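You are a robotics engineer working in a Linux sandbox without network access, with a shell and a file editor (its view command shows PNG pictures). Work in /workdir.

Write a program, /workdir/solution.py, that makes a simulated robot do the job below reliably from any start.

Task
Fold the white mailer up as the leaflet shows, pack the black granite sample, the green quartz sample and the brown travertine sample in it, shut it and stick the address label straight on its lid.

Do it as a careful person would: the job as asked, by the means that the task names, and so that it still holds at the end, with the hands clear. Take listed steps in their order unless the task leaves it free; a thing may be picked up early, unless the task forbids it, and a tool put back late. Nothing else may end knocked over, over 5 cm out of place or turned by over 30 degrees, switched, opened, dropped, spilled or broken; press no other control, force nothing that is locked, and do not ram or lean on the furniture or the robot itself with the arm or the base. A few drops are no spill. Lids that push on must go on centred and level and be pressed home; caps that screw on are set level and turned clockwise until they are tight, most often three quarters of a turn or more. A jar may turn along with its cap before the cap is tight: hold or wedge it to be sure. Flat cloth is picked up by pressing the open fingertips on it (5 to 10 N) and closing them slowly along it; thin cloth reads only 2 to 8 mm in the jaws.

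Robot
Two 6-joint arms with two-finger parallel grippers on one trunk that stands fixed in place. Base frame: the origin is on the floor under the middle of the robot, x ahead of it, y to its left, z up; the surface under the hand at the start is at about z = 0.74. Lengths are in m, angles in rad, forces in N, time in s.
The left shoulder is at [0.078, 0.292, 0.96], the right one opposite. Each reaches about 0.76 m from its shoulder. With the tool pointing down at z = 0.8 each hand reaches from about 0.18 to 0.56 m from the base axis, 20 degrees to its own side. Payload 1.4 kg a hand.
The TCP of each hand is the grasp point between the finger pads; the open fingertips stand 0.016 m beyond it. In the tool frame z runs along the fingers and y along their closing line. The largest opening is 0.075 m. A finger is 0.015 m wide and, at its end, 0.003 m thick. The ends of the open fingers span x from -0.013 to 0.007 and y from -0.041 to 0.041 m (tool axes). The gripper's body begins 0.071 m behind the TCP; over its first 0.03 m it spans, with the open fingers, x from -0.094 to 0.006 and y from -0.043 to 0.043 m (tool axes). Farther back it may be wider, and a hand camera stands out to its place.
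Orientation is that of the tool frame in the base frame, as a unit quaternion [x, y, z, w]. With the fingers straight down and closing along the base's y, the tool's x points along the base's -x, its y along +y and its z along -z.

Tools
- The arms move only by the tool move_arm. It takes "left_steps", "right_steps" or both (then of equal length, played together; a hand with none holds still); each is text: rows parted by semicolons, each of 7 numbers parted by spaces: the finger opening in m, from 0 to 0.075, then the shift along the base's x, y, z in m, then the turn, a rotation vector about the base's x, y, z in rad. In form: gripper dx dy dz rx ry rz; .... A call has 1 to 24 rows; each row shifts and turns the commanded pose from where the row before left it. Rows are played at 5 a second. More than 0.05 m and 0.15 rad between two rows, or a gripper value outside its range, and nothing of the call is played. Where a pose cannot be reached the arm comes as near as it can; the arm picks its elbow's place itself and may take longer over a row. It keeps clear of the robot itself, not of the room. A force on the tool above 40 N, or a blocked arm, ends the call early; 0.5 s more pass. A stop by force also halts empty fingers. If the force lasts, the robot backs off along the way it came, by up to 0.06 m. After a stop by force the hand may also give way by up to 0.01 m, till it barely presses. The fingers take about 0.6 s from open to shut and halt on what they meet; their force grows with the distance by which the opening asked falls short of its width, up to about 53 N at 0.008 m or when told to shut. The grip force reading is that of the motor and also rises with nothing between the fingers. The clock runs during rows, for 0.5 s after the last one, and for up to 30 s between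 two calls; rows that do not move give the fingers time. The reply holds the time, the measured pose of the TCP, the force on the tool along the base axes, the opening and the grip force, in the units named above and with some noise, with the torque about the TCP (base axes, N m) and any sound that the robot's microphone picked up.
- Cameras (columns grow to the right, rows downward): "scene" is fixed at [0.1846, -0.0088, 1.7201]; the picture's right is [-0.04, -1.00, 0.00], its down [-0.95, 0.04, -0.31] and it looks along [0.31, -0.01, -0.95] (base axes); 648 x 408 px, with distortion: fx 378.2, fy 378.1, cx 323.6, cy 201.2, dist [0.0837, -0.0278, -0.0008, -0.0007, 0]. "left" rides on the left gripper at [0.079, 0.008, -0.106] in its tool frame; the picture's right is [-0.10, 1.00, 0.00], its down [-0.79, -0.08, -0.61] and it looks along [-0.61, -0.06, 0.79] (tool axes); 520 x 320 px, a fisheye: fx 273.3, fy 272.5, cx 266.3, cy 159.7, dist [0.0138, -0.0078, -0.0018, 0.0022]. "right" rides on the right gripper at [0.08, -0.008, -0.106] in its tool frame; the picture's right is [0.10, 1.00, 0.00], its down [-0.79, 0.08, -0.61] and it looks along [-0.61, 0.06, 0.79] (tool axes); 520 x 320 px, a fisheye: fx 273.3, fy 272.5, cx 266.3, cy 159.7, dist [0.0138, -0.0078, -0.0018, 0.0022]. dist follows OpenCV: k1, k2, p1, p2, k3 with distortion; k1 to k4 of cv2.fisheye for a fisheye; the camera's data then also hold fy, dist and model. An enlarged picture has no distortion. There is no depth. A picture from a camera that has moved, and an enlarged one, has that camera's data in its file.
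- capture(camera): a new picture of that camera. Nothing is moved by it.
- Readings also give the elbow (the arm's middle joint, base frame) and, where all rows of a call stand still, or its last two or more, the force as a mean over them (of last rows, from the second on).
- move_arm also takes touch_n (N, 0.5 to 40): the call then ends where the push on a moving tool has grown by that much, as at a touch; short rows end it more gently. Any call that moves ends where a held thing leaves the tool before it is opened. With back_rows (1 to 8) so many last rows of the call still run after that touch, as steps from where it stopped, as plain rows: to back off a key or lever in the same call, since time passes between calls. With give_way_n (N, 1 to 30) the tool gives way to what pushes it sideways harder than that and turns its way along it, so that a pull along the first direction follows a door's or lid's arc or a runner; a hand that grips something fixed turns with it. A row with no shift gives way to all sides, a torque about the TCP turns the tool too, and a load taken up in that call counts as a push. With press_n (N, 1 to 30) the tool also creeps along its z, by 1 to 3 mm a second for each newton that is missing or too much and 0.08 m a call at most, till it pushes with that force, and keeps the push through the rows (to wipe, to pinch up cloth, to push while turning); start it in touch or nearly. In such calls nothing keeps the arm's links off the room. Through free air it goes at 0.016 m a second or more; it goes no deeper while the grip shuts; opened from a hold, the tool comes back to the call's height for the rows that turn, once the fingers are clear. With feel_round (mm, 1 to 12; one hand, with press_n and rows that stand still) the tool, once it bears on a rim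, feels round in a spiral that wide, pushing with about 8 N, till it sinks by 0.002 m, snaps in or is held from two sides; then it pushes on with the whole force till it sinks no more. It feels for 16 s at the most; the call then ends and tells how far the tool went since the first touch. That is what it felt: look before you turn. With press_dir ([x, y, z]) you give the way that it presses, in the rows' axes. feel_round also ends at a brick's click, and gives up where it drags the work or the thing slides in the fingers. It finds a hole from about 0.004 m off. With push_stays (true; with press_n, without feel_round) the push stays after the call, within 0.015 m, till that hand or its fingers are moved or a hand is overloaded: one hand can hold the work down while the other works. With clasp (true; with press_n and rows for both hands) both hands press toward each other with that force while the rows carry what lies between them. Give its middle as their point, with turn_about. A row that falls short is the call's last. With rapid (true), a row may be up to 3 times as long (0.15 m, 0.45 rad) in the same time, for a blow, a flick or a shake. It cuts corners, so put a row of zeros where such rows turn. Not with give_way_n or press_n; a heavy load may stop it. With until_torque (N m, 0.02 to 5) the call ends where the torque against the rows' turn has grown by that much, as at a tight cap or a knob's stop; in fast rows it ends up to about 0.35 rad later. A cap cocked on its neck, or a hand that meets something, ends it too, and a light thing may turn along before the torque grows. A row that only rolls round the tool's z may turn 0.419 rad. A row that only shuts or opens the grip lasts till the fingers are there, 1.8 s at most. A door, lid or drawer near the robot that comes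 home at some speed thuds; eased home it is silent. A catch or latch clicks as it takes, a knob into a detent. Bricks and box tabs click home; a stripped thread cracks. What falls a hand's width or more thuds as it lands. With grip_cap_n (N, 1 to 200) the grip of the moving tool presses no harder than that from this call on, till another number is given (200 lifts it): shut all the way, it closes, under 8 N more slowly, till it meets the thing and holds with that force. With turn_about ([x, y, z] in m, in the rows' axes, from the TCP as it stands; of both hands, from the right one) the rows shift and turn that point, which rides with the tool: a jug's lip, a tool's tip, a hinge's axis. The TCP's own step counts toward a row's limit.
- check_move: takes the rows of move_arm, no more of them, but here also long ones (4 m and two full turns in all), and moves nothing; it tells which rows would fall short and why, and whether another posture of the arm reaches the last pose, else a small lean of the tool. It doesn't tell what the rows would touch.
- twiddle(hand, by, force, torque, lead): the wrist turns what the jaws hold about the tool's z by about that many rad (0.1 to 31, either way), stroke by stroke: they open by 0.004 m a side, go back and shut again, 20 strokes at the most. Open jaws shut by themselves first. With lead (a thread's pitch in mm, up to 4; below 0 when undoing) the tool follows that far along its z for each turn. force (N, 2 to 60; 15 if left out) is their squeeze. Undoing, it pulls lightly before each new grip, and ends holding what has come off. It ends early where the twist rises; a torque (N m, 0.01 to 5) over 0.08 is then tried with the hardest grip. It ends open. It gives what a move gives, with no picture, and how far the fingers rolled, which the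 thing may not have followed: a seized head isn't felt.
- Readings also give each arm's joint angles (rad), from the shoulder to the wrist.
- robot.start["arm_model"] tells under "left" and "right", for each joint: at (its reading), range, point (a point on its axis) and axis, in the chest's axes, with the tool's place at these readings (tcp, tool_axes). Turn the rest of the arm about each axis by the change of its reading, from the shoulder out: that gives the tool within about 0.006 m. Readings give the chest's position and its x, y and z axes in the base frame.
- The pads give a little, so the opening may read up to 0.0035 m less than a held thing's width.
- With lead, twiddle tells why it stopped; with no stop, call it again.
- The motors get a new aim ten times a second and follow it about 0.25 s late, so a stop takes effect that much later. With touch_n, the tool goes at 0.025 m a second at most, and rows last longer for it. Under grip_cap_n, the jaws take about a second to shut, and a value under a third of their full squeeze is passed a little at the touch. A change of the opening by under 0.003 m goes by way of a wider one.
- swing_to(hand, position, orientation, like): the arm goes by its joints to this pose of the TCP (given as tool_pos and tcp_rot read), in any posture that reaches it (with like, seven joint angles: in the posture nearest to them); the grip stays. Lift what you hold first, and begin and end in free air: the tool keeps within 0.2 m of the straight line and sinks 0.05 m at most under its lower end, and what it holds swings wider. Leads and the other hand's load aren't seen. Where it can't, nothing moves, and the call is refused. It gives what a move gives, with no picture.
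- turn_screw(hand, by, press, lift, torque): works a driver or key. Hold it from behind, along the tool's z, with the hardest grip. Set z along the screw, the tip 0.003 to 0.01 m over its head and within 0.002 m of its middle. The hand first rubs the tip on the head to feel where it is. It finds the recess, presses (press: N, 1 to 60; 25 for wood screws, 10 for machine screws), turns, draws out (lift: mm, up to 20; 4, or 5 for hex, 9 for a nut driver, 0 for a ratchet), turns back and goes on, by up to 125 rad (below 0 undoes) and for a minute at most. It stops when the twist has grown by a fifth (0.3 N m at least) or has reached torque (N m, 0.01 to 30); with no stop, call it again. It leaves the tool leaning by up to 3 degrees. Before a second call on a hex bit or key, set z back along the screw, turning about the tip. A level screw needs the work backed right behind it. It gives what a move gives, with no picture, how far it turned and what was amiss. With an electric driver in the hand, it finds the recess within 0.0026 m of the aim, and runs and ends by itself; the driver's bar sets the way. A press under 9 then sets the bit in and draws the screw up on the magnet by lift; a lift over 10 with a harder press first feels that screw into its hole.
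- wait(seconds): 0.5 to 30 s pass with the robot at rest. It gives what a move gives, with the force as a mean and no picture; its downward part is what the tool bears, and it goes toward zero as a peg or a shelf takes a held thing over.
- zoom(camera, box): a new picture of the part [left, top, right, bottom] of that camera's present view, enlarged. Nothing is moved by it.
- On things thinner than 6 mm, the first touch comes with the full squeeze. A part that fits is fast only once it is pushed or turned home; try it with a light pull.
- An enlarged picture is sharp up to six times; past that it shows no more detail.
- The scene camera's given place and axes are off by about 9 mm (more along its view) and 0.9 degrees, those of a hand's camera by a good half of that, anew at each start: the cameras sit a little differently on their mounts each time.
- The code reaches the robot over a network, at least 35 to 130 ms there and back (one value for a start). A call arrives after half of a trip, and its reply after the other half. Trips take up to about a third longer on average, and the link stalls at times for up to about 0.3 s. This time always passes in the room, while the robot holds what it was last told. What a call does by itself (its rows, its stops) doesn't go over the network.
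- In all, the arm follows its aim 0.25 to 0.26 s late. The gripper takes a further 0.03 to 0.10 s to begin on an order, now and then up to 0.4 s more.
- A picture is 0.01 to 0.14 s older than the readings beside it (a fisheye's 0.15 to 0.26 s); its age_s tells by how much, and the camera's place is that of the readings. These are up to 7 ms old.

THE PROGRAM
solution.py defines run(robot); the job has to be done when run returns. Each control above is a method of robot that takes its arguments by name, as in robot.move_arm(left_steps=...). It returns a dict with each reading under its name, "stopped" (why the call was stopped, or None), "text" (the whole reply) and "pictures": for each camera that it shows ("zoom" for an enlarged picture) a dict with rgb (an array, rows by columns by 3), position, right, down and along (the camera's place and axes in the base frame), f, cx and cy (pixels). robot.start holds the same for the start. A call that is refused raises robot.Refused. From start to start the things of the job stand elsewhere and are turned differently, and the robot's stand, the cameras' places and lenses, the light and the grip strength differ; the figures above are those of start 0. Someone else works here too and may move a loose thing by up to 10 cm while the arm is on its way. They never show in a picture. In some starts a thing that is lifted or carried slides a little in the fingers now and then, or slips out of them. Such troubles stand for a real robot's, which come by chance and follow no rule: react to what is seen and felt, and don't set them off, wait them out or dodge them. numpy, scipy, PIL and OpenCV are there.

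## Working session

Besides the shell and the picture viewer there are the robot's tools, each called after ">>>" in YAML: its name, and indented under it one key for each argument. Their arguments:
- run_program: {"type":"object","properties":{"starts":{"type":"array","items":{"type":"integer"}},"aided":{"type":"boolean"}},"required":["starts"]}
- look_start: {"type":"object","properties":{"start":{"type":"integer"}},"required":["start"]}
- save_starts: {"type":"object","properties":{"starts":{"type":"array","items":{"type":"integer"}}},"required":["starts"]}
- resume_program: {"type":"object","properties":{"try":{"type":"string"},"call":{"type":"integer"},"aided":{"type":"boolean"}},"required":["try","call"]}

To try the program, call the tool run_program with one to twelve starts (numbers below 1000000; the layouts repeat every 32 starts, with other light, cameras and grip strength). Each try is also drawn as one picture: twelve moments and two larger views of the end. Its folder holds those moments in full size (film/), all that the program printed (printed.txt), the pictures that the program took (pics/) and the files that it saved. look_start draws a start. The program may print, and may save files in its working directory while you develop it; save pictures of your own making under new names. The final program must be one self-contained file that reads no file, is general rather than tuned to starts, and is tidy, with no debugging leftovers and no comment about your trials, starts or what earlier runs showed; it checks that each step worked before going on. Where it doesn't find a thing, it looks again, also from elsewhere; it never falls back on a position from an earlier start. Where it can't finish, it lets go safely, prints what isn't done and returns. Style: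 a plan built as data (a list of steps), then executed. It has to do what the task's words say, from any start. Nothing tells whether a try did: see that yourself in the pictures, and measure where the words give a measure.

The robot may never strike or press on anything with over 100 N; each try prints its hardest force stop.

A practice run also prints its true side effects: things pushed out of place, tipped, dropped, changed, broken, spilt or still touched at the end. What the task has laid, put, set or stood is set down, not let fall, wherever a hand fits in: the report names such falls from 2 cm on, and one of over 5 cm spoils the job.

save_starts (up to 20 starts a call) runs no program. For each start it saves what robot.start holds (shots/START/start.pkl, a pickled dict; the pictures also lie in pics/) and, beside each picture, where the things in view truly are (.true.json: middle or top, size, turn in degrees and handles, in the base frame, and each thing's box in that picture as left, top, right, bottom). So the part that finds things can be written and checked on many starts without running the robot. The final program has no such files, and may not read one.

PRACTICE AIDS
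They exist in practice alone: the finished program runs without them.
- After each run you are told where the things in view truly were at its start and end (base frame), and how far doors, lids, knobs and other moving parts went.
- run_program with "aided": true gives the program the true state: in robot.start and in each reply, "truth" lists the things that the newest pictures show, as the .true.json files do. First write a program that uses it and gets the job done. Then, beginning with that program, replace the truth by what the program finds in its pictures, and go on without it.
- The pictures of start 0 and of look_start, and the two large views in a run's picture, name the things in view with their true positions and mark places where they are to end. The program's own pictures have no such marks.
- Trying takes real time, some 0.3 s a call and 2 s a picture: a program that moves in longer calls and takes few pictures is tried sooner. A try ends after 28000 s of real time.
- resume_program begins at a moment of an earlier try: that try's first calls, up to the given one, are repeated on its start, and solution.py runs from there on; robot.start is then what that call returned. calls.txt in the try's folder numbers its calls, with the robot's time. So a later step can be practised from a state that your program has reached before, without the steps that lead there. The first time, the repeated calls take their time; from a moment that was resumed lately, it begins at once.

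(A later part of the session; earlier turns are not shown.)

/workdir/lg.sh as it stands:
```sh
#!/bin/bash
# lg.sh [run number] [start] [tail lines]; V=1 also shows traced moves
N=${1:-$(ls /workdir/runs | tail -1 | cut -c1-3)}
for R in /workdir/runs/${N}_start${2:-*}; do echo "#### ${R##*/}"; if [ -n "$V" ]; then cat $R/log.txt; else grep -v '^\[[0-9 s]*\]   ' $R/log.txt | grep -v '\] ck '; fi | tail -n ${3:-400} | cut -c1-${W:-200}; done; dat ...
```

```bash
cd /workdir; ./lg.sh 094 6 | sed -n '/table/,$p' | grep -v stone | cut -c1-150 | head -60; python3 dev/bx.py 094 6 196 216 | cut -c1-170;  python3 dev/bx.py 094 6 290 316 | cut -c1-200
```

```text
[71 99s] == 33 slide_blank
[76 104s] look lr 0.95  (320 8 -87)  | err (2 -2 -1)  0.4s
[92 122s] look lr 0.88  (342 -40 -86)  | err (2 -3 -1)  0.4s
[97 128s] look lr 0.88  (342 -40 -86)  | err (2 -3 -1)  0.4s
[113 145s] look lr 0.88  (341 -42 -85)  | err (2 -3 -1)  0.4s
[118 148s] look lr 0.87  (341 -42 -85)  | err (2 -3 -1)  0.4s
[134 165s] look lr 0.89  (339 -44 -83)  | err (3 -5 -1)  0.4s
[139 170s] look lr 0.88  (339 -44 -83)  | err (3 -5 -1)  0.4s
[155 187s] look lr 0.89  (336 -47 -83)  | err (3 -5 -1)  0.4s
[160 189s] look lr 0.87  (336 -47 -83)  | err (3 -5 -1)  0.4s
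[176 206s] look lr 0.87  (336 -47 -83)  | err (3 -5 -1)  0.4s
[181 208s] look lr 0.87  (336 -47 -83)  | err (3 -5 -1)  0.4s
[197 225s] look lr 0.87  (335 -47 -83)  | err (5 -6 -1)  0.4s
[198 227s] == 34 fold_ends
[201 231s] look r 0.88  (335 -47 -83)  | err (5 -5 -1)  0.2s
[209 239s] look l 0.82  (335 -47 -83)  | err (4 -5 -1)  0.2s
[218 250s] look l 0.81  (336 -47 -83)  | err (4 -5 -1)  0.2s
[227 262s] look l 0.84  (336 -47 -83)  | err (4 -5 -1)  0.2s
[236 273s] look l 0.82  (336 -47 -83)  | err (4 -5 -1)  0.2s
[242 283s] TROUBLE the left hand does not get under the card fold_ends:174 take_up:101 get_under:94
left hand out of reach, approached as far as the arm can: row 11 (row 11: the arm would meet the robot's body; short by 0.002 m and 0.052 rad)
[248 293s] look  0.92  (336 -47 -83)  | err (4 -5 -1) LFE:+5? RFE:+4 5.4s
[248 293s] == 30 survey
[249 293s] look  0.92  (336 -47 -83)  | err (4 -5 -1) LFE:+5? 0.1s
[252 293s] == 31 choose_places
[266 323s] == 33 slide_blank
[271 328s] look lr 0.88  (336 -47 -83)  | err (4 -5 -1)  0.4s
[285 343s] look lr 0.90  (345 -34 -87)  | err (4 -5 -1)  0.4s
[285 343s] == 34 fold_ends
[288 346s] look r 0.95  (345 -34 -87)  | err (4 -4 -1)  0.2s
[296 354s] look l 0.86  (345 -31 -87)  | err (4 -5 -1)  0.2s
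[315 395s] TROUBLE the right hand has missed the front wall fold_ends:176 fold_front:133 grip:292
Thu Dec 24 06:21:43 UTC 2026
197 look lr 0.87  (335 -47 -83) err (5 -6 -1)  0.4s
198 == 34 fold_ends
199 R(23 3 72) d(1 0 1 0) F(1 -2 0) g0 | P=335 -47 742 -83 0 0
201 look r 0.88  (335 -47 -83) err (5 -5 -1)  0.2s
202 R(22 3 70) d(1 0 -1 0) F(2 -1 0) g0 |
203 R(22 4 16) d(0 1 2 0) F(0 1 0) g0 |
204 R(22 3 12) d(0 0 -1 0) F(0 0 1) g0 |
205 R(22 4 2) d(0 0 0 0) F(0 0 4) g0 |
206 R(21 2 0) d(0 -1 -2 0) F(3 -1 20) g0 |
207 L(-219 -12 62) d(0 0 1 0) F(-1 -2 0) g60.1 |
209 look l 0.82  (335 -47 -83) err (4 -5 -1)  0.2s
210 L(-218 -13 62) d(1 0 0 0) F(0 0 1) g60.1 |
211 L(-218 -12 14) d(1 1 0 0) F(-1 -2 1) g60.1 |
212 L(-219 -13 14) d(0 -1 -1 0) F(0 0 -1) g60.1 |
213 L(-219 -12 2) d(0 0 0 0) F(1 1 1) g59.8 |
214 L(-200 -15 26) d(-16 -2 -1 4) F(-5 1 -1) g60.5 | LO=4 LT=7 LI=7
215 L(-196 -14 26) d(0 0 0 0) F(-6 16 25) g60.5 | LT=13 LI=13
216 L(-205 -12 62) d(13 1 -1 3) F(-1 -3 2) g60.1 |
290 R(19 4 16) d(0 0 2 0) F(1 -1 1) g0 | P=345 -34 742 -87 0 0
291 R(20 3 12) d(1 0 -1 0) F(0 0 0) g0 |
292 R(19 2 4) d(0 0 0 0) F(0 1 1) g0 |
293 R(20 2 2) d(-2 -1 -2 1) F(9 -1 20) g0 | P=345 -32 742 -87 0 0
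294 L(-217 -14 64) d(0 0 1 0) F(-1 -2 0) g59.8 |
296 look l 0.86  (345 -31 -87) err (4 -5 -1)  0.2s
297 L(-219 -13 62) d(0 0 0 0) F(0 -1 1) g59.8 |
298 L(-219 -13 14) d(0 0 1 0) F(0 0 1) g59.8 |
299 L(-219 -13 14) d(0 0 0 0) F(1 0 2) g59.8 |
300 L(-219 -13 2) d(0 0 0 0) F(0 2 1) g59.8 |
301 L(-201 -14 26) d(-17 -2 -1 4) F(-4 0 -1) g60.1 | LO=4 LT=7 LI=6
302 L(-201 2 22) d(-22 -1 -3 6) F(-6 -2 2) g60.1 | LT=10 LI=10
304 L(-176 7 40) d(-3 0 -2 0) F(0 0 1) g59.8 | LO=8 LT=5 LI=4 P=345 -30 742 -87 0 0
305 L(-185 6 24) d(-2 0 -1 0) F(0 0 1) g24.8 |
306 L(-185 6 24) d(-1 0 -1 0) F(-1 1 0) g2.2 | LT=9 LI=9
307 R(24 2 90) d(2 1 -11 1) F(1 1 -2) g0 |
308 R(366 -73 178) d(-1 1 0 0) F(0 -2 -1) g0 |
309 L(-139 7 292) d(-2 0 -2 0) F(1 -1 -3) g2.2 | LO=-3 LT=-8 LI=-8 P=341 16 908 -87 0 46
310 L(-136 39 324) d(-1 2 -3 0) F(-1 1 0) g2.2 | LO=-9 LT=-15 LI=-22 P=399 5 956 -46 -18 49
311 L(-135 39 328) d(0 0 -1 0) F(-1 -1 -3) g2.2 | P=398 4 958 -46 -18 50
312 R(98 -131 274) d(0 -1 0 1) F(1 1 1) g60.5 | RO=-2
313 R(98 -129 274) d(0 0 -1 0) F(-1 -1 -1) g60.5 |
314 R(91 -63 254) d(-1 0 0 0) F(-1 -2 0) g60.5 |
315 R(90 -62 254) d(-1 1 1 1) F(0 0 0) g0 |
315 TROUBLE the right hand has missed the front wall fold_ends:176 fold_front:133 grip:292
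315 L(-136 38 328) d(0 0 0 0) F(-1 0 0) g2.2 R(90 -62 254) d(-1 1 1 1) F(0 0 0) g0 |
```

```bash
cd /workdir; grep -A1 table runs/094_start6/log.txt | cut -c1-200; V=1 ./lg.sh 094 6 | grep -E '^\[(9[89]|10[0-9]|11[0-3]) ' | cut -c1-120 | awk '!/ T /{print} / T /{if($0!=p)print substr($0,1,60)}' | head -44; for s in 0 1 3 4 7 10 12; do echo $s $(grep -c 'look lr' runs/094_start$s/log.txt) $(grep -A1 table runs/094_start$s/log.txt | sed -n 2p | cut -c1-140); grep 'look lr' runs/094_start$s/log.txt | awk 'NR%2==0{printf "%s %s %s | ", $6,$7,$8} END{print ""}'; done
```

```text
[57 71s] table (169 -354) (883 369) leaflet 686 carrier left stones (16 -10 -9)
[57 71s]       (350 -60 -90) start(350 -60 -90)-7 twist(20 0 0)11 topple(310 -15 4)7 sides(360 105 -85)-17
--
[252 293s] table (172 -363) (886 363) leaflet 686 carrier left stones (23 27 -9)
[252 293s]       (350 -30 -90) start(350 -30 -90)-5 twist(20 0 0)11 topple(310 -30 4)9 sides(360 105 -85)-11
[98 130s]     L (329 176 757) d (-1 0 2 0 0 0) F (-0 0 1) g0.0
[98 130s]   T  (342 -40 742) (-86 0 0) 
[99 130s]     L (330 176 755) d (0 0 -0 0 0 0) F (-1 -0 1) g0.0
[99 130s]   T  (342 -40 742) (-86 0 0) 
[100 132s]     L (330 175 743) d (0 0 0 -0 -0 0) F (-1 0 1) g0.0
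[100 132s]   T  (342 -40 742) (-86 0 0) 
[101 134s]     L (329 175 742) d (-0 0 -1 0 0 0) F (-3 2 10) g0.0
[101 134s]   T  (342 -40 742) (-86 0 0) 
[102 135s]     R (347 -103 756) d (-0 -0 1 -0 -0 -0) F (-0 -1 2) g0.0
[102 135s]   T  (342 -40 742) (-86 0 0) 
[103 136s]     R (348 -103 756) d (0 1 1 -0 0 0) F (-0 -1 0) g0.0
[103 136s]   T  (342 -40 742) (-86 0 0) 
[104 137s]     R (348 -103 744) d (0 0 0 0 -0 -0) F (1 0 1) g0.0
[104 137s]   T  (342 -40 742) (-86 0 0) 
[105 139s]     R (347 -103 743) d (-1 -0 -1 -0 -0 0) F (-3 -3 10) g0.0
[105 139s]   T  (342 -40 742) (-86 0 0) 
[106 141s]     L (342 166 744) d (-8 6 2 2 1 -0) F (-2 1 1) g0.0
[106 141s]     R (351 -110 744) d (1 10 0 3 0 0) F (0 2 4) g0.0
[106 141s]   T  (342 -40 742) (-86 0 0) 
[107 142s]     L (359 156 742) d (-1 3 -0 1 -0 -0) F (-5 4 13) g0.0
[107 142s]     R (352 -117 744) d (3 16 0 4 -0 0) F (0 2 6) g0.0
[107 142s]   T  (342 -41 742) (-85 0 0) 
[108 143s]     L (354 157 743) d (5 -0 1 0 -2 -0) F (2 0 0) g0.0
[108 143s]     R (352 -118 743) d (6 18 0 5 -1 0) F (1 3 6) g0.0
[108 143s]   T  (342 -42 742) (-85 0 0) 
[109 144s]     L (353 159 743) d (9 -2 0 -0 -3 -0) F (0 0 6) g0.0
[109 144s]     R (352 -119 743) d (8 20 0 5 -1 0) F (2 4 5) g0.0
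[109 144s]   T  (341 -42 742) (-85 0 0) 
[110 145s]     L (354 160 807) d (1 1 -5 0 -1 -0) F (-0 -1 -2) g0.0
[110 145s]     R (351 -120 803) d (-1 -1 -10 0 -0 -0) F (2 0 -2) g0.0
[110 145s]   T  (341 -42 742) (-85 0 0) 
[113 145s] look lr 0.88  (341 -42 -85)  | err (2 -3 -1)  0.4s
0 0 [56 74s] 0 start(416 -19 -102)10 twist(20 0 0)11 topple(325 -30 -20)10 sides(390 -75 -95)10

1 0 [57 76s] 0 start(437 -76 -91)10 twist(20 0 0)10 topple(310 15 16)11 sides(405 -30 -90)10

3 0 [57 72s] 0 start(431 -4 -99)8 twist(20 0 0)11 topple(370 -45 -16)10 sides(405 75 -90)9

4 8 [57 69s] (360 0 -90) start(350 -30 -90)-3 twist(20 0 0)11 topple(310 -15 4)10 sides(360 120 -90)-3
(394 47 -118) | (373 7 -97) | (369 -1 -93) | (360 -25 -92) | 
7 10 [57 71s] (390 30 -96) start(390 30 -96)6 twist(20 -40 0)11 topple(325 15 -4)11 sides(375 120 -90)8
(389 25 -85) | (389 28 -87) | (391 28 -89) | (392 29 -90) | (393 30 -92) | 
10 4 [57 73s] (330 90 -84) start(330 90 -84)2 twist(0 0 0)10 topple(310 0 -12)10 sides(390 120 -95)5
(329 68 -80) | (325 82 -82) | 
12 10 [57 76s] (410 -90 -84) start(410 -90 -84)9 twist(20 0 0)11 topple(355 30 16)10 sides(390 -75 -95)10
(402 -81 -77) | (404 -83 -77) | (405 -84 -78) | (406 -84 -78) | (407 -84 -79) | 
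```

```bash
cd /workdir; wc -l src/*.py
```

```text
   214 src/a_geom.py
   296 src/b_arms.py
   394 src/c_eyes.py
   137 src/d_things.py
   179 src/e_ways.py
   145 src/f_job.py
   152 src/g_places.py
   161 src/h_stones.py
   307 src/i_fold.py
   146 src/j_lid.py
    39 src/y_plan.py
  2170 total
```

```bash
cd /workdir; cat src/a_geom.py
```

```text
"""Folds the mailer, packs the three stone samples, shuts the lid and sticks the label on.

Lengths are in mm and angles in degrees; poses are 4 x 4 matrices.  A hand's pose is that of
the point between its fingertips.  The mailer's frame has u to the right and v toward the lid.
"""
import re

import cv2
import numpy as np
from scipy import ndimage, optimize
from scipy.spatial import cKDTree
from scipy.spatial.transform import Rotation

L, R = "left", "right"
SIDE = {L: -1, R: 1}
OTHER = {L: R, R: L}
EX, EY, UP = np.eye(3)
TABLE = 740.0
CARD = 3.0
TIP = 16.0
WIDE = 75.0


# ---------------------------------------------------------------- geometry

def unit(v):
    v = np.asarray(v, float)
    return v / np.linalg.norm(v)


def shift(*d):
    T = np.eye(4)
    T[:3, 3] = d[0] if len(d) == 1 else d
    return T


def spun(vector, about=(0, 0, 0)):
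    """The turn by a rotation vector about a point."""
    T = np.eye(4)
    T[:3, :3] = cv2.Rodrigues(np.radians(np.array(vector, float)))[0]
    T[:3, 3] = about - T[:3, :3] @ about
    return T


def turn(axis, angle, about=(0, 0, 0)):
    return spun(unit(axis) * angle, about)


def nudge(six, about=(0, 0, 0)):
    return shift(six[:3]) @ spun(six[3:], about)


def frame(at, z, y):
    z = unit(z)
    y = unit(y - z * np.dot(y, z))
    T = shift(at)
    T[:3, :3] = np.column_stack([np.cross(y, z), y, z])
    return T


def inverse(T):
    return np.linalg.inv(T)


def apply(T, points):
    return np.asarray(points, float) @ T[:3, :3].T + T[:3, 3]


def rotvec(T):
    return np.degrees(Rotation.from_matrix(T[:3, :3]).as_rotvec())


def heading(angle):
    return np.array([np.cos(np.radians(angle)), np.sin(np.radians(angle)), 0.0])


def yaw_of(T):
    return np.degrees(np.arctan2(T[1, 0], T[0, 0]))


def wrap(angle, period=360.0):
    return (angle + period / 2) % period - period / 2


def lying(x, y, yaw, z=TABLE + CARD / 2):
    return shift(x, y, z) @ turn(UP, yaw)


def posed(x, y, z, yaw, pitch=0, roll=0):
    return lying(x, y, yaw, z) @ turn(EX, pitch) @ turn(EY, roll)


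def between(A, B):
    """The shift and the rotation vector that lead from one pose to another."""
    return np.r_[(B - A)[:3, 3], rotvec(B @ inverse(A))]


def blend(A, B, share):
    return nudge(between(A, B) * share, A[:3, 3]) @ A


def sided(hand, T):
    """A pose given for the right hand in the mailer's frame, mirrored if it is for the left."""
    return T if hand == R else np.diag([-1, 1, 1, 1.0]) @ T @ np.diag([1, -1, 1, 1.0])


def tool(at, out, ahead, spin):
    """A right hand that leans outward and toward +v; at spin 0 its jaws close along u, at 90 along v."""
    z = -unit([np.tan(np.radians(out)), np.tan(np.radians(ahead)), 1])
    return frame(at, z, np.cross(z, heading(spin - 90)))


def along_outline(outline, step):
    corners = np.array(outline, float)
    points = [np.linspace(a, b, max(1, int(np.linalg.norm(b - a) / step)), endpoint=False)
              for a, b in zip(corners, np.roll(corners, -1, 0))]
    return np.pad(np.vstack(points), ((0, 0), (0, 1)))


def inside(outline, points, rim=0.0):
    """Which points lie within a convex outline that runs anticlockwise."""
    corners = np.array(outline, float)
    sides = np.roll(corners, -1, 0) - corners
    normals = np.c_[sides[:, 1], -sides[:, 0]] / np.linalg.norm(sides, axis=1)[:, None]
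    return (points[..., :2] @ normals.T - (corners * normals).sum(1)).max(-1) < rim


def over_outline(outline, step):
    low, high = np.min(outline, 0), np.max(outline, 0)
    grid = np.mgrid[low[0]:high[0]:step, low[1]:high[1]:step, :1].reshape(3, -1).T
    return np.vstack([grid[inside(outline, grid, -2)], along_outline(outline, step)])


def rectangle(a, b):
    return [(a / 2, -b / 2), (a / 2, b / 2), (-a / 2, b / 2), (-a / 2, -b / 2)]


def block_points(T, size):
    """Points on the top and the sides of a block, whose pose is that of the middle of its foot."""
    outline = rectangle(*size[:2])
    rings = [along_outline(outline, 10) + (0, 0, z) for z in np.arange(0, size[2], 10)]
    return apply(T, np.vstack(rings + [over_outline(outline, 10) + (0, 0, size[2])]))


# ---------------------------------------------------------------- the mailer

def blank():
    """The panels of the flat blank: name -> (parent, point on the crease, way out, outline)."""
    def both(half):
        return half + [(-u, v) for u, v in half[::-1]]

    panels = {
        "base": (None, None, None, both([(83.2, -54), (83.2, 54)])),
        "front": ("base", (0, -54), (0, -1), both([(80.3, -128.5), (80.3, -54)])),
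        "back": ("base", (0, 54), (0, 1), both([(80.3, 54), (80.3, 128.5)])),
        "lid": ("back", (0, 128.5), (0, 1), both([(72.3, 128.5), (72.3, 233)])),
        "flap": ("lid", (0, 233), (0, 1), both([(67.3, 233), (67.3, 280), (64.6, 290.1), (56.4, 298.3), (46.3, 301)])),
    }
    ear = [(80, 57), (129.3, 57), (129.3, 110.5), (104.5, 125), (80, 126)]
    wing = [(72.3, 130.3), (96, 136.6), (114, 149), (137.5, 175.5), (137.5, 203), (72.3, 225.5)]
    for side, s in SIDE.items():
        for name, parent, at, outline in (
                ("outer", "base", 83.2, [(83.2, -55.2), (158.2, -55.2), (158.2, 55.2), (83.2, 55.2)]),
                ("top", side + " outer", 158.2, [(158.2, -51), (165, -51), (165, 51), (158.2, 51)]),
                ("inner", side + " top", 165, [(165, -51), (237.3, -48), (237.3, 48), (165, 51)]),
                ("back ear", "back", 80, ear),
                ("front ear", "front", 80, [(u, -v) for u, v in ear[::-1]]),
                ("wing", "lid", 72.3, wing)):
            panels[side + " " + name] = (parent, (s * at, 0), (s, 0), [(s * u, v) for u, v in outline[::s]])
    return panels


PANELS = blank()
CREASES = list(PANELS)[1:]
PANEL_POINTS = {name: over_outline(panel[3], 10) for name, panel in PANELS.items()}


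def hangs_on(name, crease):
    return name is not None and (name == crease or hangs_on(PANELS[name][0], crease))


class Mailer:
    """The pose of the mailer's base and the angle of each crease."""

    def __init__(self, pose, angles=None):
        self.pose = pose
        self.angles = {**dict.fromkeys(CREASES, 0.0), **(angles or {})}
        self.known = {"base": pose}

    def bent(self, angles):
        return Mailer(self.pose, {**self.angles, **angles})

    def at(self, pose):
        return Mailer(pose, self.angles)

    def panel(self, name):
        """The transform from the flat blank to where this panel is."""
        if name not in self.known:
            parent, point, out, _ = PANELS[name]
            self.known[name] = self.panel(parent) @ turn((out[1], -out[0], 0), self.angles[name], (*point, 0))
        return self.known[name]

    def faces(self):
        return [apply(self.panel(name), np.pad(panel[3], ((0, 0), (0, 1)))) for name, panel in PANELS.items()]

    def point(self, name, u, v, w=0.0):
        return apply(self.panel(name), (u, v, w))

    def grip(self, name, u, v, way, flip=1):
        """A hand with the panel between its fingers, which point along `way` in the flat blank."""
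        return self.panel(name) @ frame((u, v, 0), heading(way), flip * UP)

    def points(self, without=()):
        return np.vstack([apply(self.panel(name), P) for name, P in PANEL_POINTS.items() if name not in without])
```

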